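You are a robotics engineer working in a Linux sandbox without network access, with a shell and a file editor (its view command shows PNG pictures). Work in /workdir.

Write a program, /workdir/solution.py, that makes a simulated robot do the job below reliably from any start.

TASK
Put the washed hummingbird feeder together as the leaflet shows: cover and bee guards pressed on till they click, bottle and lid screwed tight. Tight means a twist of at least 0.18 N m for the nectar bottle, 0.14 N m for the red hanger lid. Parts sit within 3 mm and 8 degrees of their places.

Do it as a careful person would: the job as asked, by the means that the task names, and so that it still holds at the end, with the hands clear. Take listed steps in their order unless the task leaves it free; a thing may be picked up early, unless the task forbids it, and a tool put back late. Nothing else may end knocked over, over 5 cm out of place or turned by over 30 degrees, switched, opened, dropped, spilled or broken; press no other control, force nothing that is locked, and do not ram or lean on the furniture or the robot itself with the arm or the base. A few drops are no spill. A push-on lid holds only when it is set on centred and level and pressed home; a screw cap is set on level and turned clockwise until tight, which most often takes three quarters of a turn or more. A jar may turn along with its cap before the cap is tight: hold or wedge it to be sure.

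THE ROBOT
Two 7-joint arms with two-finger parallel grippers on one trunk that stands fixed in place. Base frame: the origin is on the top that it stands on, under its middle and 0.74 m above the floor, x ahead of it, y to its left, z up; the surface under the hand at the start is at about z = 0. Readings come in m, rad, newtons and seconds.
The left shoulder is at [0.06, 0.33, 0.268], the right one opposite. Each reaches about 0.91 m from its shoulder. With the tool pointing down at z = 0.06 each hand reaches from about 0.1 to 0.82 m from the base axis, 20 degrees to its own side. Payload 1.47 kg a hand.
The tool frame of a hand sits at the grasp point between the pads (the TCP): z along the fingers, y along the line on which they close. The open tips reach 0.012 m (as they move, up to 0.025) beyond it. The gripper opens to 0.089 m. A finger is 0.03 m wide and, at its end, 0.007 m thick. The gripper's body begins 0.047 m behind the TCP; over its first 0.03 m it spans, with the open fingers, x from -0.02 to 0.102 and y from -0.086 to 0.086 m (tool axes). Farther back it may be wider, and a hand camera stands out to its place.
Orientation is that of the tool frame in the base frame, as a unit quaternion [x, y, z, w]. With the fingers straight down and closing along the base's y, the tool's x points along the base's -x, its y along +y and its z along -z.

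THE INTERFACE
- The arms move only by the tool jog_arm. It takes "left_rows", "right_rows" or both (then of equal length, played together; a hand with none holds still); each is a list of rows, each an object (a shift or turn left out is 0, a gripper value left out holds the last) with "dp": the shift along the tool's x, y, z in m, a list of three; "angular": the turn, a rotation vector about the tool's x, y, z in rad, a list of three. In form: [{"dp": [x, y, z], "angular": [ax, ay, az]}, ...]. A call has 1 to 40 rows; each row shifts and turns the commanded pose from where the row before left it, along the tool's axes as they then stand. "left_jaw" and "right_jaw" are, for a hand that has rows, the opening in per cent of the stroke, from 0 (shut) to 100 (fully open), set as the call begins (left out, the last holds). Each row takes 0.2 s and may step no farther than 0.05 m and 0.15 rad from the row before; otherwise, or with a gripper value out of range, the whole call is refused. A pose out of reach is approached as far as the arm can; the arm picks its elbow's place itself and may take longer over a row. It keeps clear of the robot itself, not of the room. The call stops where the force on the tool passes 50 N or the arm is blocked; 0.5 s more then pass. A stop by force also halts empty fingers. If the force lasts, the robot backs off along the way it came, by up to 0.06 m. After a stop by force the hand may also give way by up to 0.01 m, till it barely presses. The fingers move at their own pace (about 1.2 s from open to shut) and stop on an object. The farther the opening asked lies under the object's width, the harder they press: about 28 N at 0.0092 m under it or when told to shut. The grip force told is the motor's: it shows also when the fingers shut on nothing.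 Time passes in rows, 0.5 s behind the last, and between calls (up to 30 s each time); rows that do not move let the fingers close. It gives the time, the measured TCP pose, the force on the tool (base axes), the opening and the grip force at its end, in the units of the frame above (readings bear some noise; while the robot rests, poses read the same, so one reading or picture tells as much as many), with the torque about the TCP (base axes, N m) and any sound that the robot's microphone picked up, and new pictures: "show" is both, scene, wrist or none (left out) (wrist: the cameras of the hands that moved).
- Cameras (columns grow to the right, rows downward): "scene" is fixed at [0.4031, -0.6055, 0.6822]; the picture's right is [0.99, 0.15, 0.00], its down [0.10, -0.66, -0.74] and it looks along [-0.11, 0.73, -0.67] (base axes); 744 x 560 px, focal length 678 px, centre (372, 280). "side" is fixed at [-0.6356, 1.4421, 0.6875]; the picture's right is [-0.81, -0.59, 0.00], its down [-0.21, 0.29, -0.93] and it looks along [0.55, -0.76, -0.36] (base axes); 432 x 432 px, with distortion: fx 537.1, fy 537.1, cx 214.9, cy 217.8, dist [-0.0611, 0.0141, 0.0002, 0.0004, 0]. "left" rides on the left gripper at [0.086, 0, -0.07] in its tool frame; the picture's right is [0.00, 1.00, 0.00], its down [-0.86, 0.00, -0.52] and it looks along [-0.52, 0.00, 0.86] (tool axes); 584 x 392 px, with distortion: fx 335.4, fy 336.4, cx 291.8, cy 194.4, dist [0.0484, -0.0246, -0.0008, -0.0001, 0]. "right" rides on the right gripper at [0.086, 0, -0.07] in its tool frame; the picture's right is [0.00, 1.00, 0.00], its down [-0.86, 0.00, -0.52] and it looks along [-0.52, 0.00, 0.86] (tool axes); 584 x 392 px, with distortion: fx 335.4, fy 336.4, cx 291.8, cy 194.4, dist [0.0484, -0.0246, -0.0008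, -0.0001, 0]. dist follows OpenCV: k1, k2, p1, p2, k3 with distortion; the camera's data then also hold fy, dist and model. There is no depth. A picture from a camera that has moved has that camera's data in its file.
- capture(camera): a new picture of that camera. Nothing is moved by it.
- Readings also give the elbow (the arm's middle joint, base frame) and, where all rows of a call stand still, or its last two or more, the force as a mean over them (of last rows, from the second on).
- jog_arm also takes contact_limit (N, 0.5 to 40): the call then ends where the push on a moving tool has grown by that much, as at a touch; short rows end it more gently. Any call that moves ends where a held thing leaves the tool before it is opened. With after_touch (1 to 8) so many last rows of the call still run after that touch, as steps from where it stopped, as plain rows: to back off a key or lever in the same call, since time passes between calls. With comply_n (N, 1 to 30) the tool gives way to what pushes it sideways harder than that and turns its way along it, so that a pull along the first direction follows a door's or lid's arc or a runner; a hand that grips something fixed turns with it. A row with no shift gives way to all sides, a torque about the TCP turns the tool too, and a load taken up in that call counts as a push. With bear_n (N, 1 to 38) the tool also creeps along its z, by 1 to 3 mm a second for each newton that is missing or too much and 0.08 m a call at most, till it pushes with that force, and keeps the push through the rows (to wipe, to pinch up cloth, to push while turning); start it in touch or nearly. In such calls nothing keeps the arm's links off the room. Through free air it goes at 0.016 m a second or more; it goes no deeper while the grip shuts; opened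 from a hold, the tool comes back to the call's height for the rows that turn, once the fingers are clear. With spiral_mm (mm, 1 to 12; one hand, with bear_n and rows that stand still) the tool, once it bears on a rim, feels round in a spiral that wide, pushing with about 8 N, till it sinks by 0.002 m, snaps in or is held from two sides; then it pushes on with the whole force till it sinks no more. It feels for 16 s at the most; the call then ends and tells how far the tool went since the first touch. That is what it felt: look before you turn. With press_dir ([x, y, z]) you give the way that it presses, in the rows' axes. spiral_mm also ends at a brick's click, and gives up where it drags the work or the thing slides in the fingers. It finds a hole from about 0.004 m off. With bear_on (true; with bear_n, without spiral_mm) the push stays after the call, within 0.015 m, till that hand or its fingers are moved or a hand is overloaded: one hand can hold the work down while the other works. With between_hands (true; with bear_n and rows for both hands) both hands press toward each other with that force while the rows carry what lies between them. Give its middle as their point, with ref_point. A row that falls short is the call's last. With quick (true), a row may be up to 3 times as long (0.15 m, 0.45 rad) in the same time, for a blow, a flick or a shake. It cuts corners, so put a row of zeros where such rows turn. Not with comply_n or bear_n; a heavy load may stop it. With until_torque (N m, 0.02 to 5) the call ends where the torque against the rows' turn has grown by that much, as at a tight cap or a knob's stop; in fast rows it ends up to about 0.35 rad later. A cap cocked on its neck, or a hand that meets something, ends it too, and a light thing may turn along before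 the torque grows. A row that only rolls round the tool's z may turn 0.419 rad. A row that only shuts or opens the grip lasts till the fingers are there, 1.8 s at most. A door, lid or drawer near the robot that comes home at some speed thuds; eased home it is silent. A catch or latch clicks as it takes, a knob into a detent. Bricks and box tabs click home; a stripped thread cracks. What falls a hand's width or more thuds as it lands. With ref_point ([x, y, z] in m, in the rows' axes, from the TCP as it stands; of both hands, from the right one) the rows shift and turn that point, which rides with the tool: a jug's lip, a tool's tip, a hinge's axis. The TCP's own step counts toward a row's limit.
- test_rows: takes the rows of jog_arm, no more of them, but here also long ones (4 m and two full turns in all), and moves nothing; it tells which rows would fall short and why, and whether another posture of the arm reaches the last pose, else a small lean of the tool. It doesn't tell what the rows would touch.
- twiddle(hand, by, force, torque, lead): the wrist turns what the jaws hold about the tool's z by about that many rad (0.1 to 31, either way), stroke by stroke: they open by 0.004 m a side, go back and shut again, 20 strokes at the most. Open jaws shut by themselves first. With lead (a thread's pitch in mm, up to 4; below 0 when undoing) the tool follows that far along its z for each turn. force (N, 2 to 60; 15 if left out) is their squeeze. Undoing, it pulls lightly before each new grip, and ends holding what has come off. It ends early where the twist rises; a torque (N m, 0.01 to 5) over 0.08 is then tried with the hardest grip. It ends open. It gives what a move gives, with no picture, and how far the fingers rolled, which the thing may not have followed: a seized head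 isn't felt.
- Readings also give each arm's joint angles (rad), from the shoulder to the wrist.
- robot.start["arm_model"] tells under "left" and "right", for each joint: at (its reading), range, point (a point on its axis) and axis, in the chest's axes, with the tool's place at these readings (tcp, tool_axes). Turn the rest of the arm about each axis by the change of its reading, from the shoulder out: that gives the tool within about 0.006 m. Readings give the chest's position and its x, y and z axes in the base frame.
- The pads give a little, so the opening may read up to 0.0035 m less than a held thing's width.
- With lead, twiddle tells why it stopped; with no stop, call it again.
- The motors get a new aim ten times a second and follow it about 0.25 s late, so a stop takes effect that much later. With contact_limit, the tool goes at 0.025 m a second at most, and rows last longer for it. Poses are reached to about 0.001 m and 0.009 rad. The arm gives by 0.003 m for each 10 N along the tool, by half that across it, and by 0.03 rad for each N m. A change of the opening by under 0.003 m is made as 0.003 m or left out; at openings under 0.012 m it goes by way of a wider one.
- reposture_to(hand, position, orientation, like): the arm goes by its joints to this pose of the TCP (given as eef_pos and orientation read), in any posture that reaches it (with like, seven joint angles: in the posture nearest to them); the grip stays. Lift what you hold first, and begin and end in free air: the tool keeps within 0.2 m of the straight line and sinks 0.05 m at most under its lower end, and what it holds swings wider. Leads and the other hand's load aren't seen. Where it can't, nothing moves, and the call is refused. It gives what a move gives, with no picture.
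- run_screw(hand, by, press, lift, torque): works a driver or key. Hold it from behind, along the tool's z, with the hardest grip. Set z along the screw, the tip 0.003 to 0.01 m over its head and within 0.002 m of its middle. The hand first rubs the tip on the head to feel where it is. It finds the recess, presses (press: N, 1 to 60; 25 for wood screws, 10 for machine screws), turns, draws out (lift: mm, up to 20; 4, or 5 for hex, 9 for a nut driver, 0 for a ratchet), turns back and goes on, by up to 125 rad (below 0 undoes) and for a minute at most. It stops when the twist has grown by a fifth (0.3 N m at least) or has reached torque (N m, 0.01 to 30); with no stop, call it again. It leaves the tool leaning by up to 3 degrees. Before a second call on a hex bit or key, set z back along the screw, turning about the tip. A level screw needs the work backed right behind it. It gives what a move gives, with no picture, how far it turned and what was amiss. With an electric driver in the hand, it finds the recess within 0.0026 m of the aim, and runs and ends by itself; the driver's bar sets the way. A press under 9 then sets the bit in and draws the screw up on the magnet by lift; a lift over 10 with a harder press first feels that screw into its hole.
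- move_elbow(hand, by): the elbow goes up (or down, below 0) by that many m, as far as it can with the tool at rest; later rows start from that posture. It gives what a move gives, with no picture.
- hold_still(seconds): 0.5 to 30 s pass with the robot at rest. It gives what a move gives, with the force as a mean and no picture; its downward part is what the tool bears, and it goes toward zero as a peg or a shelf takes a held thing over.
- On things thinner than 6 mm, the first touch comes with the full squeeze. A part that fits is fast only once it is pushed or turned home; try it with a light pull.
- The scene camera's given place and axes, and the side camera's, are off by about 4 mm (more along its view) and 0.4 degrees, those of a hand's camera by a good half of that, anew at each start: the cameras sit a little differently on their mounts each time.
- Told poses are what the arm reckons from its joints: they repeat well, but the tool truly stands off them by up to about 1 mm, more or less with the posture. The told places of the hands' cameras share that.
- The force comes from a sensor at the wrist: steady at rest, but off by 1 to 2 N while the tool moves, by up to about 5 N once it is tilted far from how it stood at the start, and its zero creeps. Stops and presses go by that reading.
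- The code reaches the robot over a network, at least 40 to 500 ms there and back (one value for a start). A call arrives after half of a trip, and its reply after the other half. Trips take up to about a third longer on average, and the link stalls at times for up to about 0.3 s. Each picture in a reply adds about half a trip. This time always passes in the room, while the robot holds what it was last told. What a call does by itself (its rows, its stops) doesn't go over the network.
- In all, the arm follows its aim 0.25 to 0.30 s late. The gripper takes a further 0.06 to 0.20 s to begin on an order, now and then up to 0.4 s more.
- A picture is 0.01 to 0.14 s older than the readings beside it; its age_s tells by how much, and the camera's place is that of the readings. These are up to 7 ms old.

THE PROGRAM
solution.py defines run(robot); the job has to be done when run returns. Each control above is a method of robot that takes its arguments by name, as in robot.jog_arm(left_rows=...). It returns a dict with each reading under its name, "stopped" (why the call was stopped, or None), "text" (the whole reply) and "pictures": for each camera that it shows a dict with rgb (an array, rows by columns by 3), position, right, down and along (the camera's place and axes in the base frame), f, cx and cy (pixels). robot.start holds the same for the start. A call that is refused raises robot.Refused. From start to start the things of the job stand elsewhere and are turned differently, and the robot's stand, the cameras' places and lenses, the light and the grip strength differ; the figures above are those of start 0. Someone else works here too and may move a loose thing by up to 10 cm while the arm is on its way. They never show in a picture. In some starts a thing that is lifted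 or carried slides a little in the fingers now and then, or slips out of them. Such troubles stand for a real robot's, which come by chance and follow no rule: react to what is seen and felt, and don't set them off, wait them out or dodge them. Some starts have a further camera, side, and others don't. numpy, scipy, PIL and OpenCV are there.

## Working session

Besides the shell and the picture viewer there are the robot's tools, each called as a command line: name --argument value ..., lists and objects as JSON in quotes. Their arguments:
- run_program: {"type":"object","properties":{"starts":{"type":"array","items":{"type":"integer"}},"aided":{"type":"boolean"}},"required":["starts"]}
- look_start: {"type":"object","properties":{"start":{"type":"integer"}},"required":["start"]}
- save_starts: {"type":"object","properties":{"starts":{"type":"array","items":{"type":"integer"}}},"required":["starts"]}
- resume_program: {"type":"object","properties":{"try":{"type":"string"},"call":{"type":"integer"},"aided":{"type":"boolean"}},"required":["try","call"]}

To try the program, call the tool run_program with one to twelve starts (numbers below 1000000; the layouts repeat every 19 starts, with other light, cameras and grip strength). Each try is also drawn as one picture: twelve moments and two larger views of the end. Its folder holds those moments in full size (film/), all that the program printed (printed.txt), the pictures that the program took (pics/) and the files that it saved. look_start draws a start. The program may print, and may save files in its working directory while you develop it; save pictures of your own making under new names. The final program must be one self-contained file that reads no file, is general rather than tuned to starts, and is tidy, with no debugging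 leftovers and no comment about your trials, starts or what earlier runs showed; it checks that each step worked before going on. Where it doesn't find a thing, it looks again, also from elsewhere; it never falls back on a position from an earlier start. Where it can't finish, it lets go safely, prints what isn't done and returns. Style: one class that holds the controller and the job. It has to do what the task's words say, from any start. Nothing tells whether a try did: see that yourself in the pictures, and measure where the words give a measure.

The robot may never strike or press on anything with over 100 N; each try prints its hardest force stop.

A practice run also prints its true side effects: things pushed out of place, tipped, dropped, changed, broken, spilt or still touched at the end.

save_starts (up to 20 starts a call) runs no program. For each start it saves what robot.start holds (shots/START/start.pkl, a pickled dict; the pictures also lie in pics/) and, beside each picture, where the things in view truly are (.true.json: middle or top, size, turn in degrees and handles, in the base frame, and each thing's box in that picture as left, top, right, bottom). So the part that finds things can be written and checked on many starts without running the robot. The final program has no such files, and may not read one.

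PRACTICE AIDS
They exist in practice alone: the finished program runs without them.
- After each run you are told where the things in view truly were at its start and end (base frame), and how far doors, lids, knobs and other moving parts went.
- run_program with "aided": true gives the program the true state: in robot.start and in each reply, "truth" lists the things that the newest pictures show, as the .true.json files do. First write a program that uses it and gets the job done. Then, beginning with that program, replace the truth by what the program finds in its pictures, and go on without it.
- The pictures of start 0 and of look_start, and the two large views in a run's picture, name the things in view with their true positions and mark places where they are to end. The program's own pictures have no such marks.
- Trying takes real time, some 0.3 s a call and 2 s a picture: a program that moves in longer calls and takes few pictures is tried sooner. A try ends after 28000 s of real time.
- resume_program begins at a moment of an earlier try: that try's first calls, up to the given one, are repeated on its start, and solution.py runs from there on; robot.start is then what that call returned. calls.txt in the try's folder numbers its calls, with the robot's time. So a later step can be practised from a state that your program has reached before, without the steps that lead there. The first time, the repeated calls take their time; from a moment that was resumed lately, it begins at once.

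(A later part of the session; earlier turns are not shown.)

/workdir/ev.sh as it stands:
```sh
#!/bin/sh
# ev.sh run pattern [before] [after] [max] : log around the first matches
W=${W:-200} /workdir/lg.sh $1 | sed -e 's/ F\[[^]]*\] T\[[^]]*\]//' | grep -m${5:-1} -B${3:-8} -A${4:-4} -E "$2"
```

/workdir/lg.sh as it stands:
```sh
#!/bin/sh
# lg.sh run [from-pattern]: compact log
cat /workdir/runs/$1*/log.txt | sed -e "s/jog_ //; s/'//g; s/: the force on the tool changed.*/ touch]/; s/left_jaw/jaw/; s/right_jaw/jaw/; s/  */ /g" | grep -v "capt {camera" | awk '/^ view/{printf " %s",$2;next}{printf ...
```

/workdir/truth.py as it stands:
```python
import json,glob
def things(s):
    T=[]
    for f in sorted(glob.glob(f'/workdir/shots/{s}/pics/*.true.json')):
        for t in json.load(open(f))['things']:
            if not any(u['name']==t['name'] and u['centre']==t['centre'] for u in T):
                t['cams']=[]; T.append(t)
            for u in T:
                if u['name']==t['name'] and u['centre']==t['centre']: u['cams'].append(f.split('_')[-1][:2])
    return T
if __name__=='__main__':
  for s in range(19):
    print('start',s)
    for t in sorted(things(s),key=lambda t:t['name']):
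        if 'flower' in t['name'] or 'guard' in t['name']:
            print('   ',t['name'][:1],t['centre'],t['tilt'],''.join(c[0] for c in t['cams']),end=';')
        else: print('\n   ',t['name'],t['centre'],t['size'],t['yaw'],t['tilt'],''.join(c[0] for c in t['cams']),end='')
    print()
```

```bash
cd /workdir; W=220 ./lg.sh 025_start12 | awk '/attach bottle/{f=1} f' | head -100 | sed -e 's/ F\[[^]]*\] T\[[^]]*\]//' | cut -c1-190
```

```text
 attach bottle [414.3 366.7 40. ] r[ 0. 0. 30.2] true-own [-0.3 -0.7 6. ] yaw 40.0 tilt 0
369 t765 {jaw: 100.0} l [419.4 369. 202.2] yaw30 z[-35.7 -21. ] gap88.4/0.1 
370 t767 l [419.4 369. 202.2] yaw30 z[-35.7 -21. ] gap88.4/0.0  v105
 feeder NONE cover [414.3 366.7 22. ] r[ 0. 0. 43.8] true-own [-0.3 -0.7 -0. ] yaw -91.0 tilt 0
371 t770 repo l [414.3 367. 240.4] yaw-228 z[ 0.1 -0. ] gap88.4/0.1 q[-0.13 -0.39 0.02 2.4 0.01 1.14 2.19] 
372 t772 l [414.3 366.9 240.3] yaw-228 z[ 0.1 -0. ] gap88.4/0.0  v106
 feeder cover [413.3 365.2 22. ] r[ 0. 0. 43.9] true-own [ 0.7 0.8 -0. ] yaw -91.0 tilt 0
373 t775 l [412.7 365.4 178.9] yaw-228 z[ 0.1 -0. ] gap88.4/0.1 
374 t779 {contact_limit: 5} l [413.3 364.7 140.6] yaw-228 z[ 0.1 -0. ] gap88.4/0.0 
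375 t782 {jaw: 0.0} l [413.6 364.8 141. ] yaw-228 z[ 0.1 -0. ] gap56.1/27.1 
376 t792 {bear_n: 8, until_torque: 0.07} l [415.5 365.7 139.4] yaw-120 z[0.1 0.1] gap56.1/27.2 
377 t794 {jaw: 84.36} l [415.1 365.6 139.4] yaw-120 z[-0.2 0. ] gap75.2/0.0 
378 t797 l [412.7 364.9 134.5] yaw-237 z[ 0.2 -0.1] gap75.2/0.1 
379 t798 l [416. 366.1 140.4] yaw-237 z[-0.5 0.1] gap75.2/0.0 
380 t800 {jaw: 0.0} l [416.1 366. 140.6] yaw-237 z[-0.5 0.1] gap56.1/27.7 
381 t809 {bear_n: 8, until_torque: 0.07} l [417.4 365.9 138.9] yaw-129 z[0.1 0. ] gap56.1/27.7 
382 t811 {jaw: 84.36} l [417.4 365.9 138.9] yaw-129 z[0.1 0. ] gap75.2/0.0 
383 t814 l [415.7 366. 134.7] yaw-244 z[-0.2 0.3] gap75.2/0.1 
384 t815 l [417.6 365.5 138.7] yaw-244 z[-0.1 -0.1] gap75.2/0.0 
385 t817 {jaw: 0.0} l [417.8 365.6 138.9] yaw-244 z[-0.1 -0.1] gap55.4/27.5 
386 t827 {bear_n: 8, until_torque: 0.07} l [420. 366.1 137.7] yaw-136 z[ 0.2 -0.2] gap55.4/27.5 
387 t829 {jaw: 84.36} l [419.6 366.1 137.5] yaw-136 z[-0.1 -0.1] gap75.2/0.1 
388 t832 l [417.6 365.7 132.8] yaw-252 z[0. 0.] gap75.2/0.0 
389 t833 l [419.8 366.4 137.9] yaw-252 z[0. 0.] gap75.2/0.2 
390 t835 {jaw: 0.0} l [419.8 366.4 137.9] yaw-252 z[0. 0.] gap55.4/27.5 
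391 t845 {bear_n: 8, until_torque: 0.07} l [421.1 366.2 136.4] yaw-144 z[-0.1 -0. ] gap55.4/27.2 
392 t847 {jaw: 84.36} l [421.1 366.3 136.4] yaw-144 z[-0.1 -0. ] gap74.9/0.0 
393 t850 l [420.2 366. 131.7] yaw-259 z[0.2 0. ] gap74.9/0.1 
394 t851 l [420.7 366.5 137.1] yaw-259 z[-0.1 -0.2] gap74.9/0.1 
395 t853 {jaw: 0.0} l [420.7 366.5 137.1] yaw-259 z[-0.1 -0.2] gap54.8/27.8 
396 t856 {bear_n: 8, until_torque: 0.07} l [422. 366.1 137. ] yaw19 z[-0.1 0.1] gap54.8/27.4 [stopped in row 11 (left hand): the torque grew by the amount asked; the commanded pos
397 t858 {jaw: 84.36} l [422. 366.1 136.9] yaw19 z[-0.1 0.1] gap75.2/0.0 
398 t859 l [422. 366.4 136.7] yaw-261 z[-0.2 -0.1] gap75.2/0.1 
399 t860 l [422. 366.4 136.8] yaw-261 z[-0.2 -0.1] gap75.6/0.0 
400 t864 {contact_limit: 3} l [422.1 366.3 105.8] yaw-261 z[0.3 0. ] gap75.2/0.0 ["stopped in row 18 (left hand) touch]
401 t865 l [422.3 366.3 105.8] yaw-261 z[0.3 0. ] gap75.2/0.0 
402 t867 {jaw: 0.0} l [422.2 366.3 105.8] yaw-261 z[0.4 0.1] gap58.1/27.4 
403 t870 {bear_n: 30, bear_on: True} l [426.6 366.7 105.6] yaw-261 z[0.4 0.1] gap58.1/27.0 
404 t872 {bear_n: 30, until_torque: 0.3} l [426.9 366.8 105.8] yaw-265 z[0.4 0.1] gap58.1/27.0 [stopped in row 5 (left hand): the torque grew by the amount asked; the commanded pos
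405 t873 l [427.1 366.8 105.8] yaw-265 z[0.4 0.1] gap58.1/26.9 
406 t876 {bear_n: 30, bear_on: True} l [430.7 367.2 105.5] yaw-265 z[0.4 0.1] gap58.1/27.0 
407 t877 {bear_n: 30, until_torque: 0.35} l [430.6 367.2 105.7] yaw-267 z[0.5 0. ] gap58.1/26.4 [stopped in row 3 (left hand): the torque grew by the amount asked; the commanded po
408 t879 l [430.9 367.3 105.7] yaw-267 z[0.5 0. ] gap58.1/27.4 
409 t880 {jaw: 89.99} l [430.9 367.3 105.6] yaw-267 z[0.5 0. ] gap80.5/0.0 
410 t883 l [430.7 367.4 239.8] yaw-267 z[0.5 0. ] gap80.5/0.0 
411 t884 {jaw: 100.0} l [430.8 367.5 239.7] yaw-267 z[0.5 0. ] gap88.4/0.0 
412 t885 l [430.8 367.5 239.7] yaw-267 z[0.5 0. ] gap88.4/0.1  v107
 feeder NONE cover [413.3 365.2 22. ] r[ 0. 0. 43.9] true-own [17.7 1.8 -0. ] yaw -96.0 tilt 0
413 t888 repo r [ 180.5 -774.9 413.7] yaw-18 z[-0.2 0. ] gap79.9/0.0 q[-1.26 -0.01 -0.04 1.52 -0. 1.64 -1. ] 
414 t890 repo r [ 60.2 -880.3 450.9] yaw-52 z[ 0.1 -0. ] gap79.9/0.0 q[-1.55 0.48 -0.04 0.73 0.02 1.93 -0.68] 
415 t892 repo l [442.2 74.3 182.6] yaw-268 z[-0.2 -0.7] gap88.4/0.1 q[0.41 0.02 0.18 2.16 0.01 0.96 2.17] 
416 t894 repo l [ 214.2 -177.8 92.9] yaw-270 z[ 0. -0.2] gap88.4/0.0 q[ 1.26 0.37 0.02 1.97 -0.01 0.8 2.85] 
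417 t897 l [ 213.5 -178.1 94.1] yaw-270 z[ 0. -0.2] gap88.4/0.0  v108
 measure lid [ 217.7 -173. 0. ] r[0. 0. 0.] true-own [ 0.3 -0. 0. ] yaw -148.0 tilt 0
418 t899 {jaw: 89.99} l [ 217.2 -173.2 94. ] yaw-270 z[ 0. -0.2] gap80.5/0.0 
419 t900 l [ 217.7 -172.5 72.5] yaw-270 z[ 0. -0.2] gap80.5/0.0  v109
420 t902 l [ 217.7 -172.6 68.6] yaw-270 z[ 0. -0.2] gap80.5/0.0 
421 t905 {contact_limit: 6} l [ 217.6 -172.6 22.9] yaw-270 z[ 0. -0.2] gap80.5/0.1 
422 t907 {jaw: 0.0} l [ 217.6 -172.7 23.1] yaw-270 z[ 0. -0.2] gap58.1/27.3 
423 t908 l [ 217.6 -172.7 23.1] yaw-270 z[ 0. -0.2] gap58.1/26.9  v110
424 t911 l [ 218.5 -173. 93.1] yaw-270 z[-0.1 0.1] gap58.1/27.6  v111
 inhand lid steady 0.51
 hold lid [ 218.5 -173. 70. ] r[0.3 0.1 0.2] true-own [-0.5 -1. 0. ] yaw -148.0 tilt 0
425 t914 repo l [433.2 83.6 169.3] yaw-270 z[-0.1 0.1] gap58.1/27.9 q[ 0.62 -0. -0.03 2.22 0. 0.92 2.15] 
426 t915 repo l [413.1 364.7 210.5] yaw-270 z[ 0. -0.2] gap58.1/27.4 q[-0.12 -0.37 0.01 2.46 0.01 1.05 1.47] 
427 t918 l [412.7 365.3 210. ] yaw-270 z[ 0. -0.2] gap58.1/27.5  v112
 inhand lid steady 0.44
 hold lid [412.7 365.2 186.9] r[0. 0. 0.1] true-own [ 0.3 -0.2 0.1] yaw -147.0 tilt 0
 feeder NONE cover [413.3 365.2 22. ] r[ 0. 0. 43.9] true-own [17.7 1.8 -0. ] yaw -96.0 tilt 0
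428 t921 repo l [226. 615.4 299.8] yaw-258 z[ 0. -0.2] gap58.1/27.3 q[-1.02 -0.51 -0.02 2.31 -0.01 1.34 0.74] 
429 t924 repo r [ 469.3 -661.8 438.9] yaw-14 z[0. 0.3] gap79.9/0.0 q[-0.67 0.3 -0.03 1.05 0.01 1.8 -0.45] 
430 t926 repo r [ 541.5 -225.4 415. ] yaw25 z[0.1 0.5] gap79.9/0.0 q[ 0.19 0.1 0.03 1.38 0. 1.66 -0.22] 
431 t928 repo r [259.6 72.5 379.8] yaw64 z[-0.2 0. ] gap79.9/0.0 q[ 1.13 -0.09 -0.02 1.7 0. 1.52 -0. ] 
432 t931 repo r [383.1 322.4 357.2] yaw64 z[12.7 25.7] gap79.9/0.0 q[ 1.1 0.51 0.02 1.18 -0.01 0.92 0. ] 
433 t933 {jaw: 100.0} r [383.4 322.2 355.7] yaw64 z[12.7 25.7] gap88.8/0.1 
434 t934 r [383.4 322.2 355.8] yaw64 z[12.7 25.7] gap88.8/0.1  v113 v114
436 t937 repo r [430.4 378.6 275.6] yaw61 z[23.2 28.9] gap88.8/0.0 q[ 0.82 0.79 0.48 1.12 -0.74 0.68 0.37] 
437 t939 repo r [478.8 404.6 295.4] yaw60 z[24.7 43. ] gap88.8/0.0 q[ 0.54 1.05 0.94 1.05 -1.44 0.42 0.75] 
438 t940 r [478.7 404.7 294.2] yaw60 z[24.7 43. ] gap88.8/0.1  v115 v116
440 t944 repo l [ 60. 789.7 413.6] yaw-239 z[-0.2 0.1] gap58.1/27.5 q[-1.51 -0.02 -0.06 1.53 -0. 1.63 0.55] 
441 t946 repo l [-214.2 805.9 449.7] yaw-219 z[ 0. -0.3] gap58.1/27.2 q[-2.07 0.47 -0.04 0.75 0.02 1.93 0.36] 
442 t948 repo r [300.4 372.9 418.8] yaw77 z[ 9.9 45.3] gap88.8/0.0 q[ 0.49 0.52 0.94 1.48 -0.61 0.42 0.25] 
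443 t949 repo r [163.5 294.1 409.3] yaw86 z[ 2.5 41.4] gap88.8/0.1 q[ 0.41 0. 0.98 1.89 0.18 0.45 -0.22] 
444 t951 repo r [135. 197.6 336. ] yaw82 z[ 5.5 40.1] gap88.8/0.1 q[ 0.35 -0.52 1. 2.3 1. 0.48 -0.71] 
445 t952 r [135.1 197.7 336.2] yaw82 z[ 5.5 40.1] gap88.8/0.0  v117 v118
447 t955 repo r [277.4 143.1 383.8] yaw67 z[11.8 35.2] gap88.8/0.0 q[ 0.56 -0.38 0.5 2.21 0.5 0.6 -0.36] 
448 t957 repo r [438.5 28.3 356. ] yaw44 z[20.5 19.7] gap88.8/0.0 q[ 0.73 -0.23 0.03 2.12 0.02 0.73 -0.01] 
449 t958 r [438.2 28.7 356.3] yaw44 z[20.6 19.8] gap88.8/0.0  v119 v120
451 t961 repo r [199.4 64.4 356. ] yaw70 z[ 9.7 27.1] gap88.8/0.0 q[ 1.2 -0.6 0.03 2.42 0.02 0.8 -0.01] 
452 t963 r [200. 64.4 356.2] yaw70 z[ 9.8 27.1] gap88.8/0.2  v121 v122
454 t967 repo l [ 69.7 807. 455.9] yaw-261 z[ 0.8 14.8] gap58.1/27.5 q[-1.5 -0.16 -0.04 1.63 0. 1.4 0.18] 
455 t969 repo l [263.3 639.8 355.8] yaw57 z[15.5 24. ] gap58.1/26.6 q[-0.98 -0.78 -0.01 2.52 -0.02 0.88 0.01] 
456 t970 l [263. 640.3 356.1] yaw57 z[15.4 23.9] gap58.1/27.5  v123 v124
458 t975 repo l [ 73.3 806.7 455.3] yaw89 z[ 0.2 14.6] gap58.1/27.2 q[-1.46 -0.16 -0.07 1.63 -0.02 1.41 0.01] 
459 t976 repo l [-215. 805.8 449.7] yaw-240 z[-0.1 -0.1] gap58.1/27.8 q[-2.07 0.46 -0.05 0.76 0.02 1.92 -0. ] 
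460 t978 repo r [ 97.1 231.3 336.7] yaw86 z[ 2.8 40.4] gap88.8/0.1 q[ 0.48 -0.32 1. 2.24 0.7 0.35 -0.5 ] 
461 t980 r [ 97. 231.3 336.6] yaw86 z[ 2.8 40.4] gap88.8/0.0  v125 v126
463 t983 repo r [ 502.2 -193.4 318.2] yaw24 z[21.7 8.6] gap88.8/0.1 q[-0.25 -0.41 0.47 2.28 0.33 0.83 -0.36] 
464 t986 repo r [ 226.8 -615.7 300.1] yaw-46 z[ 0.1 -0.2] gap88.8/0.0 q[-1.03 -0.51 -0.01 2.31 -0.01 1.34 -0.24] 
465 t988 repo l [270.6 914.2 402.4] yaw71 z[ 5.3 13.8] gap58.1/27.2 q[-1.18 0.33 -0.06 1.19 0.03 1.36 -0.01] 
```

```bash
cd /workdir; d=runs/025_start12; python3 mont.py a 3 1 $d/v105.png $d/v106.png $d/v107.png $d/v112.png $d/v113.png $d/v115.png; cat off.py mont.py
```

```text
import pickle,sys
exec(open('/workdir/devlib.py').read())
from truth import things
class Fake:
    class Refused(Exception): pass
    def __init__(s,n): s.start=pickle.load(open(f'/workdir/shots/{n}/start.pkl','rb'))
def job(n,cls=None):
    j=(cls or Dev)(Fake(n)); j.truth=things(n); return j
STARTS=list(range(19))+[19,23,27,42,1003]
import sys,cv2,numpy as np
# mont.py out cols scale files...
out,cols,sc=sys.argv[1],int(sys.argv[2]),float(sys.argv[3]); ims=[]
for f in sys.argv[4:]:
    im=cv2.imread(f)
    if im.shape[:2]==(392,584): im=im[::-1,::-1].copy()
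    im=cv2.resize(im,None,fx=sc,fy=sc,interpolation=cv2.INTER_CUBIC if sc>1 else cv2.INTER_AREA)
    cv2.putText(im,f.split('/')[-1][:-4],(3,14),0,.5,(255,0,255),1); ims.append(im)
H=max(i.shape[0] for i in ims);W=max(i.shape[1] for i in ims)
ims=[np.pad(i,((0,H-i.shape[0]),(0,W-i.shape[1]),(0,0))) for i in ims]
while len(ims)%cols: ims.append(ims[0]*0)
cv2.imwrite('/workdir/pics/'+out+'.png',np.vstack([np.hstack(ims[i:i+cols]) for i in range(0,len(ims),cols)]))
```

View /workdir/pics/a.png

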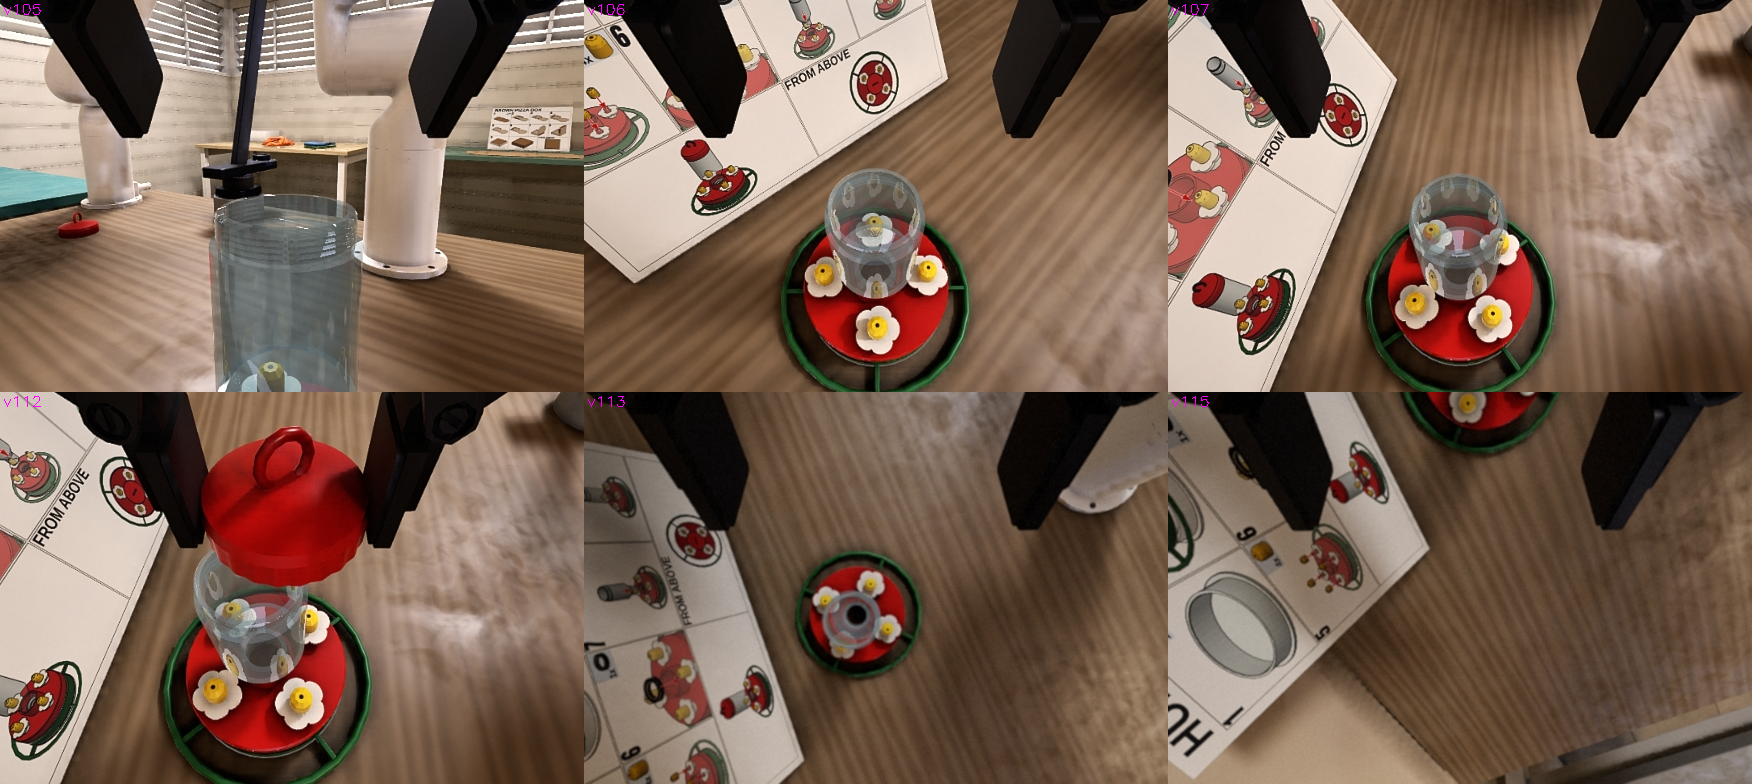

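```bash
cd /workdir; W=170 ./ev.sh 025_start104 "lid has slid" 16 44
```

```text
362 t787 l [651.4 57.2 93.6] yaw60 z[0.3 0. ] gap88.7/0.0  v094
 measure lid [651.2 57.6 0. ] r[0. 0. 0.] true-own [-0.2 -0.6 0. ] yaw 49.0 tilt 0
363 t790 {jaw: 89.99} l [651.4 57.2 93.5] yaw60 z[0.1 0.1] gap79.5/0.1 
364 t791 l [650.7 57.9 72.5] yaw60 z[0.1 0.1] gap79.5/0.0  v095
365 t793 l [651. 57.7 68.4] yaw60 z[0.1 0.1] gap79.5/0.0 
366 t796 {contact_limit: 6} l [650.9 58.1 22.9] yaw60 z[0.1 0.1] gap79.5/0.1 
367 t798 {jaw: 0.0} l [651. 58. 23.1] yaw60 z[0.1 0.1] gap58.0/27.3 
368 t800 l [651. 58. 23.1] yaw60 z[0.1 0.1] gap58.0/27.5  v096
369 t802 l [650.7 57.9 93.3] yaw60 z[0.3 0. ] gap58.0/27.0  v097
 inhand lid steady 0.39
 hold lid [650.7 57.6 70.2] r[ 0. -0.1 -0.1] true-own [-0.7 -0.6 -0.2] yaw 49.0 tilt 0
370 t804 repo l [491. 20.1 259.8] yaw60 z[0. 0.] gap58.0/27.4 q[ 0.57 0.19 0.06 1.72 -0.01 1.24 1.68] 
371 t805 repo l [491.4 20.4 210.6] yaw60 z[ 0.1 -0.1] gap58.0/27.2 q[ 0.57 0.22 0.06 1.82 -0.01 1.1 1.68] 
372 t807 l [491.2 20.5 210.5] yaw60 z[ 0.1 -0.1] gap58.0/27.5  v098
 inhand lid steady -0.31
 hold lid [491.1 20.1 187.4] r[-0.1 0.1 0. ] true-own [-1.1 -2.1 1.6] yaw 49.0 tilt 1
## Setback in placing lid 1 of 1: the lid has slid in the fingers
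373 t809 repo l [436.4 83.9 200. ] yaw60 z[0. 0.] gap58.0/27.3 q[ 0.54 -0.04 0.04 2.16 0. 1.01 1.63] 
374 t810 repo l [380. 120.3 93.3] yaw60 z[ 0.1 -0.1] gap58.0/27.1 q[ 0.53 -0.06 0.05 2.54 0. 0.65 1.62] 
375 t812 l [380. 120.2 93.2] yaw60 z[ 0.1 -0.1] gap58.0/27.0  v099
 inhand lid steady -0.26
 hold lid [379.9 119.8 70.1] r[-0.1 0.1 0. ] true-own [-0.9 -1.8 0.9] yaw 49.0 tilt 1
376 t813 l [379.9 120.3 42.7] yaw60 z[0. 0.] gap58.0/27.8 
377 t817 {contact_limit: 3} l [380.4 120. 21.8] yaw60 z[0. 0.] gap58.0/27.4 ["stopped in row 13 (left hand) touch]
378 t818 {jaw: 89.99} l [380.4 120.1 21.8] yaw60 z[0. 0.] gap80.0/0.1 
379 t820 l [379.3 120.5 91.8] yaw60 z[ 0.1 -0.1] gap80.0/0.1 
380 t821 {jaw: 100.0} l [379.5 120.5 91.8] yaw60 z[ 0.1 -0.1] gap88.7/0.1 
381 t823 l [380.8 119.8 93.4] yaw60 z[ 0.1 -0.1] gap88.7/0.1  v100
 measure lid [379.4 118.8 0. ] r[-0. 0. 0.] true-own [-0.4 -0.8 0. ] yaw 49.0 tilt 0
382 t824 {jaw: 89.99} l [379.9 118.7 93.7] yaw60 z[ 0.1 -0.1] gap80.0/0.1 
383 t826 l [379. 118.5 72.1] yaw60 z[0. 0.4] gap80.0/0.2  v101
384 t828 l [379.6 119. 68.5] yaw60 z[ 0.2 -0.1] gap80.0/0.1 
385 t831 {contact_limit: 6} l [379.1 118.9 22.5] yaw60 z[-0.3 -0.2] gap80.0/0.1 
386 t833 {jaw: 0.0} l [379.1 118.8 22.6] yaw60 z[-0.4 -0.2] gap58.0/28.4 
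387 t834 l [379.1 118.8 22.6] yaw60 z[-0.4 -0.2] gap58.0/27.2  v102
388 t837 l [379. 118.5 93.7] yaw60 z[0.2 0.4] gap58.0/27.4  v103
 inhand lid steady 0.51
 hold lid [379.3 118.9 71.1] r[ 0.6 -0.5 0.4] true-own [-0.3 -0.9 -0.1] yaw 49.0 tilt 1
389 t838 repo l [434.6 80.6 200.3] yaw60 z[-0.2 0.1] gap58.0/27.1 q[ 0.51 -0.03 0.08 2.16 0. 1.02 1.64] 
390 t840 repo l [491.6 19.9 209.6] yaw60 z[-0.5 -0.1] gap58.0/27.6 q[0.62 0.22 0. 1.82 0.01 1.11 1.66] 
391 t841 l [491.5 20. 209.5] yaw60 z[-0.5 -0.1] gap58.0/27.3  v104
 inhand lid steady 0.42
 hold lid [491.5 20.2 186.9] r[0.1 0.1 0.1] true-own [-0.5 -1.2 0.1] yaw 49.0 tilt 0
 feeder NONE cover [491.3 20.2 22. ] r[ 0. 0. -20.2] true-own [12.7 9.8 -0. ] yaw -70.0 tilt 0
392 t845 repo l [390. 329.3 300.1] yaw48 z[ 0. -0.1] gap58.0/27.4 q[ 0.01 -0.51 -0.01 2.31 -0. 1.34 0.84] 
393 t847 repo r [ 478.5 -412.4 322.7] yaw5 z[14.6 -3.1] gap88.7/0.0 q[-0.19 -0.39 -0. 2.23 -0.01 1.03 -0.28] 
394 t850 repo r [466.6 -19.1 355.6] yaw37 z[22.7 17.4] gap88.7/0.1 q[ 0.65 -0.27 0. 2.15 -0. 0.73 0. ] 
395 t852 r [466.1 -18.2 355.5] yaw37 z[22.7 17.4] gap88.7/0.1  v105 v106
397 t855 repo r [191.6 33.8 355.8] yaw70 z[ 9.9 27. ] gap88.7/0.0 q[ 1.19 -0.72 0.03 2.49 0.02 0.85 -0.01] 
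398 t857 r [191.7 33.9 355.8] yaw70 z[ 9.6 26.8] gap88.7/0.1  v107 v108
400 t861 repo l [512.2 45. 210.4] yaw45 z[-0.4 -0. ] gap58.0/27.6 q[ 0.54 0.23 0.02 1.8 -0. 1.11 1.35] 
401 t862 l [512. 45.3 210. ] yaw45 z[-0.4 -0. ] gap58.0/27.3  v109
 inhand lid steady 0.35
 hold lid [512.1 45.5 187.4] r[ 0.1 -0. -14.7] true-own [-0.1 -0.5 -0.4] yaw 34.0 tilt 0
 feeder NONE cover [512.3 44.9 0. ] r[ 0. 0. -20.2] true-own [ -8.3 -14.9 22. ] yaw -70.0 tilt 0
402 t866 repo l [390. 328.9 299.3] yaw38 z[0.1 0.1] gap58.0/27.2 q[-0. -0.51 0.01 2.31 0. 1.34 0.67] 
403 t869 repo r [467.3 49.7 355.8] yaw43 z[20.9 19.7] gap88.7/0.1 q[ 0.74 -0.12 0.01 2.01 0.01 0.73 -0. ] 
404 t871 r [467.3 49.7 355.8] yaw43 z[20.9 19.7] gap88.7/0.0  v110 v111
406 t875 repo r [ 502. -396.7 326.6] yaw-8 z[15. -2.] gap88.7/0.0 q[-0.15 -0.32 -0. 2.16 0. 1.03 -0. ] 
407 t878 repo r [ 225.7 -615.6 300.3] yaw-60 z[-0.2 0.1] gap88.7/0.0 q[-1.04 -0.51 -0. 2.31 -0. 1.34 0. ] 
408 t879 repo l [513. 43.2 209.4] yaw44 z[-0.4 0.1] gap58.0/27.1 q[0.56 0.24 0. 1.79 0. 1.11 1.34] 
```

```bash
cd /workdir; W=200 ./ev.sh 025_start102 "bottle does not go" 26 22
```

```text
274 t606 r [439.3 -14.4 84.5] yaw-82 z[ 5.5 -40.1] gap79.9/0.2 
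275 t609 {contact_limit: 6} r [439.4 -14.2 33.4] yaw-82 z[ 5.5 -40.1] gap79.9/0.0 
276 t612 {jaw: 0.0} r [439.9 -14.4 33.5] yaw-82 z[ 5.5 -40.1] gap55.9/27.3 
277 t613 r [439.9 -14.3 33.5] yaw-82 z[ 5.5 -40.1] gap55.9/27.2  v079
278 t616 r [440.1 -14.6 113.2] yaw-82 z[ 5.4 -40. ] gap55.9/26.8  v080
 inhand bottle d [ 0.5 0. -2.1] [-0. 1.5 0. ] q0.98 seen0.46
 hold bottle [451.5 -98.7 109.5] r[-64.5 -73.8 -62.9] true-own [ 0. -0.8 -0.1] yaw 0.0 tilt 90
279 t619 repo r [ 358.8 -127.1 160.5] yaw-75 z[-27.7 -3.7] gap55.9/27.4 q[ 0.52 0.11 -0.04 2.1 0.18 1.42 1.73] 
280 t621 repo r [ 325.4 -159.9 206.9] yaw-75 z[-10.8 40.3] gap55.9/27.5 q[ 0.04 -0.43 -0. 2.66 0.84 1.27 0.94] 
281 t622 repo r [ 325.2 -160. 156.6] yaw-75 z[-10.9 40.2] gap55.9/27.5 q[ 0.06 -0.31 0. 2.7 0.9 1.15 0.82] 
282 t624 r [ 325.2 -160. 156.9] yaw-75 z[-11. 40.2] gap55.9/27.5  v081
 inhand bottle d [0.3 0.3 0.9] [ 0. 1.4 -0. ] q0.70 seen0.48
 hold bottle [ 323.1 -153.9 71.3] r[ -1. -1.1 -74.8] true-own [ 1.2 -1.4 -0.3] yaw -75.0 tilt 1
 feeder cover [306.8 -92.9 22. ] r[ 0. 0. -26.4] true-own [0.2 0.9 0. ] yaw -71.0 tilt 0
283 t626 repo r [ 308.6 -101. 207.4] yaw-75 z[-10.9 41.1] gap55.9/27.5 q[ 0.24 -0.46 0.02 2.7 0.96 1.14 1.03] 
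284 t627 repo r [ 309.3 -100.7 157.4] yaw-75 z[-10.8 41.2] gap55.9/27.7 q[ 0.26 -0.33 0.02 2.74 1.05 1.04 0.88] 
285 t629 r [ 309.2 -100.8 157.6] yaw-75 z[-10.8 41.2] gap55.9/27.2  v082
 inhand bottle d [-4.4 -0.3 -2.8] [ 0. 0.9 -0. ] q0.75 seen0.43
 hold bottle [307.1 -91.7 77.4] r[ -0.3 -0.9 -75.1] true-own [ 0.4 -3.1 -5.4] yaw -75.0 tilt 3
286 t631 r [ 309.9 -103.5 138.3] yaw-75 z[-11.2 41.7] gap55.9/27.1 
287 t633 {contact_limit: 2.5} r [ 310.1 -103.2 132.9] yaw-75 z[-11.1 41.7] gap55.9/27.5 ["stopped in row 5 (right hand) touch]
288 t634 {contact_limit: 2.5} r [ 310.1 -103.1 132.9] yaw-75 z[-11.2 41.7] gap55.9/27.2 ["stopped in row 2 (right hand) touch]
289 t636 {press_dir: [0.7529520861208735, 0.0009672909757147408, 0.6580746312952608], bear_n: 5} r [ 310.4 -102.9 132.9] yaw-75 z[-11.3 41.7] gap55.9/27.7 
290 t638 {contact_limit: 2.5} r [ 310.2 -103.1 132.9] yaw-75 z[-11.2 41.7] gap55.9/27.8 ["stopped in row 2 (right hand) touch]
291 t655 {press_dir: [0.7529520861208735, 0.0009672909757147408, 0.6580746312952608], bear_n: 8, spiral_mm: 3} r [ 311.2 -100.4 131.2] yaw-75 z[-11.1 42. ] gap55
292 t656 {contact_limit: 2.5} r [ 311.2 -100.5 131.2] yaw-76 z[-10.8 42. ] gap55.9/27.5 ["stopped in row 2 (right hand) touch]
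## Setback in placing bottle 1 of 1: the bottle does not go into its place
293 t658 r [ 310.9 -100.7 191. ] yaw-76 z[-10.8 41.9] gap55.9/27.4 
294 t659 repo r [ 310.3 -100.7 240.2] yaw-76 z[-10.9 41.9] gap55.9/27.2 q[ 0.22 -0.51 0.01 2.66 0.94 1.22 1.1 ] 
295 t661 repo r [ 321.6 -139.3 153.9] yaw-58 z[-11.2 5.2] gap55.9/27.0 q[ 0.53 -0.3 -0.01 2.56 0.21 1.02 1.42] 
296 t663 repo r [380.2 -82.3 134.3] yaw-32 z[ 16.2 -13.3] gap55.9/27.5 q[ 0.74 -0.08 0.08 2.45 -0.52 0.82 1.72] 
297 t665 repo r [344.8 77.7 117.4] yaw8 z[37.1 4.8] gap55.9/27.7 q[ 1.06 0.13 0.06 2.35 -1.27 0.61 2.05] 
298 t667 r [344.8 77.7 118.3] yaw8 z[37.1 4.8] gap55.9/27.2  v083
 inhand bottle d [ 5.7 0.2 -4.4] [-0.1 4.2 0.1] q0.79 seen0.45
 hold bottle [425.6 88.2 114.5] r[ 5.9 -93.8 5.7] true-own [3.8 1. 0.3] yaw 18.0 tilt 88
299 t669 r [345.1 78.4 58.3] yaw7 z[37.5 4.8] gap55.9/27.7 
300 t671 {contact_limit: 3} r [344.8 78.5 47.6] yaw7 z[37.6 4.8] gap55.9/27.8 ["stopped in row 8 (right hand) touch]
301 t673 {jaw: 89.99} r [344.9 78.5 47.7] yaw7 z[37.2 5.1] gap80.3/0.0 
302 t675 r [344.6 78.8 127.4] yaw8 z[37.2 5.1] gap80.3/0.0 
303 t676 repo r [340.6 78.6 113.6] yaw8 z[40. 5.4] gap80.3/0.1 q[ 1.07 0.15 0.09 2.36 -1.38 0.67 2.18] 
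304 t677 {jaw: 100.0} r [340.7 78.6 113.6] yaw8 z[40. 5.4] gap88.8/0.1 
305 t679 r [340.7 78.6 113.6] yaw8 z[40. 5.4] gap88.8/0.0  v084
 measure bottle [426.1 87.4 28. ] r[ 4.8 -89.9 5. ] true-own [ 2.6 2.7 16. ] yaw -178.0 tilt 112
306 t682 {jaw: 89.99} r [340.9 78.4 113.6] yaw6 z[40.1 4.6] gap79.9/0.0 
307 t684 r [341.1 78.2 88.8] yaw7 z[40.1 4.6] gap79.9/0.0  v085
308 t685 r [341.1 78.1 84.6] yaw5 z[40.2 3.7] gap79.9/0.0 
309 t689 {contact_limit: 6} r [341.5 78.2 33.5] yaw5 z[40.2 3.7] gap79.9/0.0 
310 t691 {jaw: 0.0} r [341.1 78. 33.5] yaw5 z[40.2 3.3] gap57.0/27.6 
311 t693 r [341.1 78.1 33.5] yaw5 z[40.2 3.3] gap57.0/27.6  v086
```

```bash
cd /workdir; for f in runs/02*/log.txt; do n=$(grep -c "slipped out" $f); [ $n -gt 0 ] && echo "== $f" && W=150 ./ev.sh $(basename $(dirname $f)) "slipped out" 5 0 5 | grep -v "inhand\|FORGET" ; done 2>/dev/null | cut -c1-150 | head -120
```

```text
== runs/021_start10/log.txt
89 t183 l [552. 498.8 91.1] yaw70 z[0. 0.] gap30.4/16.2  v035
 hold flower [551.9 498.8 59.5] r[-0. 0. 52.2] true-own [ 0.1 -0.8 0.5] yaw 70.0 tilt 1
90 t186 repo l [482.7 168.3 113.3] yaw-69 z[-0.3 -0.1] gap30.4/16.2 q[ 0.33 0.11 0.04 2.26 -0. 0.77 -0.84] 
## Setback in placing flower 2 of 4: the flower slipped out of the left hand
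--
 hold guard [555.5 205.1 60.1] r[ 0.1 -0. 0. ] true-own [ 0.5 -1.1 -0.1] yaw -136.0 tilt 0
253 t518 repo r [ 426.5 -327.7 218.3] yaw-66 z[-0.3 -0.7] gap88.4/0.0 q[-0.06 -0.33 0.06 2.4 0.01 1.08 1.15] 
254 t521 repo r [ 225.4 -615.4 299.9] yaw-104 z[-0.2 -0.1] gap88.4/0.1 q[-1.02 -0.51 -0.02 2.31 -0.01 1.34 0.78]
## Setback in placing guard 3 of 4: the guard slipped out of the left hand
== runs/021_start15/log.txt
79 t193 l [667.5 -18.9 50.1] yaw-17 z[0.2 0.1] gap46.4/0.0 
80 t195 {contact_limit: 6} l [667.7 -19. 31.4] yaw-17 z[0.2 0.1] gap46.4/0.2 
81 t196 {jaw: 29.25} l [667.7 -19. 31.4] yaw-17 z[0.2 0.1] gap30.5/18.7 
82 t198 l [667.7 -19. 31.4] yaw-17 z[0.1 0.2] gap30.5/18.5  v033
## Setback in placing flower 1 of 4: the flower slipped out of the left hand
== runs/021_start5/log.txt
95 t216 l [563.9 153.5 31.4] yaw-210 z[-0.1 -0.2] gap30.4/19.1  v041
96 t218 l [563.8 153.8 91.1] yaw-210 z[-0.1 -0.2] gap30.4/18.1  v042
 hold flower [563.4 153.7 59.7] r[-0.1 -0.1 59.3] true-own [ 1.6 -0.7 0.3] yaw 149.0 tilt 0
## Setback in placing flower 2 of 4: the flower slipped out of the left hand
== runs/021_start9/log.txt
86 t203 r [332.4 80.1 31. ] yaw-138 z[ 0. -0.1] gap30.4/16.4  v035
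87 t206 r [331.7 79.4 90.8] yaw-138 z[ 0. -0.1] gap30.4/16.4  v036
 hold flower [331.3 79.2 59.8] r[ 0. -0.1 24.1] true-own [ 0.7 -0.2 0.2] yaw -174.0 tilt 0
## Setback in placing flower 1 of 4: the flower slipped out of the right hand
== runs/022_start10/log.txt
110 t229 l [426.1 614. 26.8] yaw-221 z[ 0.1 -0.1] gap30.4/16.0  v040
111 t232 l [426.3 614.4 87.2] yaw-221 z[ 0.1 -0.1] gap30.4/16.5  v041
 hold flower [426.7 614.1 60.4] r[ 0.1 0. 13.2] true-own [ 0.3 -0.1 -0.4] yaw -41.0 tilt 0
## Setback in placing flower 3 of 4: the flower slipped out of the left hand
--
247 t487 l [476.6 323. 48.8] yaw60 z[-0.3 -0. ] gap29.6/0.1 
248 t489 {contact_limit: 6} l [476.2 323.4 27. ] yaw60 z[-0.3 -0. ] gap29.6/0.1 
249 t490 {jaw: 0.0} l [476.2 323.5 27. ] yaw60 z[-0.3 -0. ] gap14.8/27.7 
250 t492 l [476.2 323.4 27. ] yaw60 z[-0.3 -0. ] gap14.8/27.7  v082
## Setback in placing guard 4 of 4: the guard slipped out of the left hand
--
276 t549 {bear_n: 24} l [330.6 -48. 72.1] yaw-28 z[ 0.6 -0.6] gap14.8/27.9 [heard: pop]
277 t551 {bear_n: 30} l [331.5 -49.1 71.9] yaw-28 z[ 0.6 -0.8] gap14.8/28.0 
278 t552 {jaw: 27.0} l [331.6 -49. 72. ] yaw-28 z[ 0.7 -0.8] gap24.1/0.0 
279 t554 l [331.7 -48.8 69.8] yaw-28 z[ 0.5 -0.8] gap24.9/1.8 
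## Setback in placing guard 4 of 4: the guard slipped out of the left hand
== runs/022_start13/log.txt
333 t787 l [754.3 -10.8 44.4] yaw15 z[20.8 5.7] gap45.7/0.0 
334 t789 {contact_limit: 6} l [754.3 -10.7 30.5] yaw15 z[20.8 5.7] gap45.4/0.1 
335 t791 {jaw: 0.0} l [754.6 -11.5 33.2] yaw15 z[20.8 5.6] gap15.8/28.2 
336 t792 l [754.7 -11.5 33.3] yaw15 z[20.9 5.6] gap15.8/28.0  v103
## Setback in placing seal 1 of 1: the seal slipped out of the left hand
== runs/022_start16/log.txt
27 t65 l [293.3 309.8 77.8] yaw0 z[ 0. -0.1] gap21.9/0.1 
28 t68 {contact_limit: 6} l [293.2 310.4 39.7] yaw0 z[ 0. -0.1] gap21.9/0.0 
29 t70 {jaw: 0.0} l [293.2 310.3 39.7] yaw0 z[ 0. -0.1] gap5.3/27.0 
30 t71 l [293.2 310.3 39.7] yaw0 z[ 0. -0.1] gap5.3/27.2  v018
## Setback in placing basin 1 of 1: the basin slipped out of the left hand
--
57 t127 l [249.6 628.2 54.1] yaw15 z[-0.1 -0.1] gap20.1/0.0 
58 t129 {contact_limit: 6} l [249.5 628.3 32.4] yaw15 z[-0.1 -0.1] gap20.1/0.0 
59 t131 {jaw: 0.0} l [249.5 628.3 32.4] yaw15 z[-0.1 -0. ] gap5.3/26.8 
60 t132 l [249.5 628.3 32.4] yaw15 z[-0.1 -0. ] gap5.3/26.4  v027
## Setback in placing perch 1 of 1: the perch slipped out of the left hand
== runs/025_start10/log.txt
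320 t639 l [452.2 225.5 26.8] yaw-210 z[-0.2 -0.2] gap15.1/28.4  v099
321 t642 l [452.2 225.7 86.7] yaw-210 z[-0.2 -0.2] gap15.1/28.1  v100
 hold seal [452.2 225.6 59.9] r[-0.1 -0. -0. ] true-own [0.8 0.4 0.1] yaw 13.0 tilt 1
## Setback in placing seal 1 of 1: the seal slipped out of the left hand
--
 hold lid [368.3 246.4 187.6] r[ 0. 0. -0.] true-own [-0.3 -0.4 -0.6] yaw -29.0 tilt 0
 feeder NONE cover [368.6 246.2 22. ] r[ 0. 0. 37.2] true-own [14.4 -6.2 0. ] yaw -106.0 tilt 0
383 t845 repo l [363.2 455.2 255.4] yaw56 z[ 0.2 -0.1] gap58.5/26.4 q[-0.39 -0.51 -0. 2.44 0. 1.21 0.59] 
## Setback in placing lid 1 of 1: the lid slipped out of the left hand
== runs/025_start103/log.txt
 hold lid [368.3 246.4 187.6] r[ 0. 0. -0.] true-own [-0.3 -0.4 -0.6] yaw -29.0 tilt 0
 feeder NONE cover [368.6 246.2 22. ] r[ 0. 0. 37.2] true-own [14.4 -6.2 0. ] yaw -106.0 tilt 0
383 t845 repo l [363.2 455.2 255.4] yaw56 z[ 0.2 -0.1] gap58.5/26.4 q[-0.39 -0.51 -0. 2.44 0. 1.21 0.59] 
## Setback in placing lid 1 of 1: the lid slipped out of the left hand
== runs/025_start16/log.txt
 hold lid [417.2 339.7 186.9] r[ 0.1 -0.1 60. ] true-own [ 0.8 -0.7 0.1] yaw -48.0 tilt 0
 feeder NONE cover [417.7 338.7 0. ] r[ 0. 0. 37.1] true-own [-8.7 -0.7 22. ] yaw 76.0 tilt 0
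514 t1059 repo l [358. 508.4 256.4] yaw-240 z[-0.2 -0. ] gap58.0/26.8 q[-0.55 -0.43 0.01 2.38 0. 1.2 1.56] 
## Setback in placing lid 1 of 1: the lid slipped out of the left hand
```

```bash
cd /workdir; W=260 ./lg.sh 025_start102 | grep -E "^(28[5-9]|29[0-8]) " | sed -e 's/{press_dir[^]]*\]/{/' | cut -c1-200; cat holds.py
```

```text
285 t629 r [ 309.2 -100.8 157.6] yaw-75 z[-10.8 41.2] F[-0.3, -0.7, -0.3] T[0.0, -0.07, -0.04] gap55.9/27.2  v082
286 t631 r [ 309.9 -103.5 138.3] yaw-75 z[-11.2 41.7] F[-0.5, -0.9, -0.4] T[0.02, -0.07, -0.07] gap55.9/27.1 
287 t633 {contact_limit: 2.5} r [ 310.1 -103.2 132.9] yaw-75 z[-11.1 41.7] F[-0.5, -0.8, 0.8] T[0.06, -0.06, -0.06] gap55.9/27.5 ["stopped in row 5 (right hand) touch]
288 t634 {contact_limit: 2.5} r [ 310.1 -103.1 132.9] yaw-75 z[-11.2 41.7] F[-0.7, -1.0, 1.1] T[0.05, -0.04, -0.07] gap55.9/27.2 ["stopped in row 2 (right hand) touch]
289 t636 {, bear_n: 5} r [ 310.4 -102.9 132.9] yaw-75 z[-11.3 41.7] F[-1.3, -1.3, 3.9] T[-0.03, 0.03, -0.05] gap55.9/27.7 
290 t638 {contact_limit: 2.5} r [ 310.2 -103.1 132.9] yaw-75 z[-11.2 41.7] F[-0.6, -0.9, 1.1] T[0.03, -0.06, -0.07] gap55.9/27.8 ["stopped in row 2 (right hand) touch]
291 t655 {, bear_n: 8, spiral_mm: 3} r [ 311.2 -100.4 131.2] yaw-75 z[-11.1 42. ] F[-3.3, -1.0, 9.3] T[0.05, 0.0, -0.04] gap55.9/27.6 [the right tool went since the first touch: [0.001, 
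292 t656 {contact_limit: 2.5} r [ 311.2 -100.5 131.2] yaw-76 z[-10.8 42. ] F[-1.1, -0.9, 1.1] T[0.1, -0.11, -0.09] gap55.9/27.5 ["stopped in row 2 (right hand) touch]
293 t658 r [ 310.9 -100.7 191. ] yaw-76 z[-10.8 41.9] F[-0.4, -0.7, -2.8] T[0.02, -0.07, -0.07] gap55.9/27.4 
294 t659 repo r [ 310.3 -100.7 240.2] yaw-76 z[-10.9 41.9] F[-0.3, -1.2, -2.8] T[0.06, -0.05, -0.07] gap55.9/27.2 q[ 0.22 -0.51 0.01 2.66 0.94 1.22 1.1 ] 
295 t661 repo r [ 321.6 -139.3 153.9] yaw-58 z[-11.2 5.2] F[-0.1, -0.5, -2.8] T[0.17, 0.03, 0.0] gap55.9/27.0 q[ 0.53 -0.3 -0.01 2.56 0.21 1.02 1.42] 
296 t663 repo r [380.2 -82.3 134.3] yaw-32 z[ 16.2 -13.3] F[0.7, 0.0, -2.7] T[0.13, 0.23, 0.01] gap55.9/27.5 q[ 0.74 -0.08 0.08 2.45 -0.52 0.82 1.72] 
297 t665 repo r [344.8 77.7 117.4] yaw8 z[37.1 4.8] F[-0.5, -0.5, -2.8] T[0.01, 0.2, 0.04] gap55.9/27.7 q[ 1.06 0.13 0.06 2.35 -1.27 0.61 2.05] 
298 t667 r [344.8 77.7 118.3] yaw8 z[37.1 4.8] F[-0.7, -0.6, -2.6] T[0.03, 0.17, 0.05] gap55.9/27.2  v083
import sys,re,glob,numpy as np
for d in sorted(glob.glob(f'/workdir/runs/{sys.argv[1]}*')):
    out=[]
    for l in open(d+'/log.txt'):
        m=re.match(r'\s+hold (\w+) .*true-own \[(.*?)\] yaw (\S+) tilt (\S+)',l)
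        if m:
            e=np.array(m[2].split(),float); 
            if np.abs(e[:2]).max()>1.6 or abs(e[2])>(4 if m[1]=='perch' else 1.6) or (3<float(m[4])<85): out.append(f'{m[1]}{e}t{m[4]}')
        if l.startswith('##') and 'slip' in l: out.append(l.strip())
    print(d[14:],out)
```

```bash
cd /workdir; W=170 ./ev.sh 025_start103 "lid slipped" 0 26; W=170 ./ev.sh 025_start10/ "seal slipped" 1 26 2>/dev/null;  ls runs/025_start10 | head -20 | tr '\n' ' '; grep -n "seal slipped" -A30 runs/025_start10/log.txt | grep -E "view|measure|FORGET|##" | cut -c1-150
```

```text
## Setback in placing lid 1 of 1: the lid slipped out of the left hand
384 t848 {jaw: 39.6} l [251.6 599.1 294. ] yaw78 z[ 0.9 -0.2] gap35.2/0.0 
385 t850 {jaw: 78.18} r [ 225. -616.3 299.3] yaw-102 z[0. 0.2] gap69.5/0.0 
386 t851 repo l [261.6 605.6 355.8] yaw54 z[16.9 23.1] gap35.2/0.1 q[-0.92 -0.9 -0.01 2.58 -0.02 0.94 0.01] 
387 t853 {jaw: 100.0} l [261.9 605.6 355.9] yaw54 z[16.9 23.1] gap88.5/0.0 
388 t855 l [261.9 605.6 355.9] yaw54 z[16.9 23.1] gap88.5/0.0  v106
389 t857 repo l [212.8 557.9 93.2] yaw60 z[0. 0.] gap88.5/0.1 q[-0.98 -0.45 -0. 2.9 -0. 0.69 0.07] 
390 t859 l [213.1 557.9 93.5] yaw60 z[0. 0.] gap88.5/0.0  v107
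 FORGET lid [212.9 557.8 0. ] r[0. 0. 0.]
## Setback in placing lid 1 of 1: the lid is no longer where it was
391 t861 {jaw: 91.68} r [ 225. -616.2 299.3] yaw-102 z[0. 0.2] gap81.5/0.1 
392 t863 repo l [205.5 536.5 193.3] yaw55 z[ 4.2 14.7] gap88.5/0.0 q[-0.62 -1.08 -0.25 2.96 -0.41 1.04 0.37] 
393 t864 repo l [191.5 532.6 236. ] yaw57 z[15.6 23.9] gap88.5/0.1 q[-0.23 -1.72 -0.5 3.02 -0.85 1.42 0.68] 
394 t866 l [191.5 532.5 236. ] yaw57 z[15.5 24. ] gap88.5/0.1  v108
395 t868 repo l [206.3 537.7 194.3] yaw55 z[ 3.5 14.7] gap88.5/0.1 q[-0.61 -1.07 -0.24 2.95 -0.41 1.05 0.37] 
396 t870 repo l [215.9 561.8 93.1] yaw60 z[-0.3 -0. ] gap88.5/0.0 q[-0.98 -0.42 0.01 2.88 0. 0.68 0.07] 
397 t872 l [216.1 561.8 93.5] yaw60 z[-0.1 0.2] gap88.5/0.0  v109
 FORGET lid [215.9 561.6 0. ] r[0. 0. 0.]
## Setback in placing lid 1 of 1: the lid is no longer where it was
398 t874 repo l [206.6 538.4 195.1] yaw55 z[ 3.8 15. ] gap88.5/0.1 q[-0.62 -1.07 -0.24 2.96 -0.41 1.04 0.37] 
399 t876 repo l [192. 532.8 236.2] yaw57 z[15.8 23.9] gap88.5/0.1 q[-0.23 -1.72 -0.51 3.02 -0.85 1.42 0.68] 
400 t877 l [191.9 532.8 236.3] yaw57 z[15.7 24. ] gap88.5/0.1  v110
401 t880 repo l [206.1 537.6 195.4] yaw55 z[ 3.6 14.8] gap88.5/0.0 q[-0.61 -1.07 -0.24 2.95 -0.42 1.05 0.37] 
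402 t882 repo l [215.9 562.5 93.6] yaw60 z[-0.1 -0.1] gap88.5/0.2 q[-0.99 -0.42 0.01 2.88 0. 0.69 0.07] 
403 t883 l [215.8 562.3 93.7] yaw60 z[-0.2 0. ] gap88.5/0.1  v111
 FORGET lid [215.8 562.2 0. ] r[0. 0. 0.]
## Setback in placing lid 1 of 1: the lid is no longer where it was
calls.txt film film.png log.txt pics printed.txt solution.py v001.pkl v001.png v002.pkl v002.png v003.pkl v003.png v004.pkl v004.png v005.pkl v005.png v006.pkl v006.png v007.pkl 557:## Setback in placing seal 1 of 1: the seal slipped out of the left hand
565-   view v101
567-   view v102
570-   view v103
572-   view v104
578-   view v105
580-   view v106
585-   view v107
587-   view v108
```

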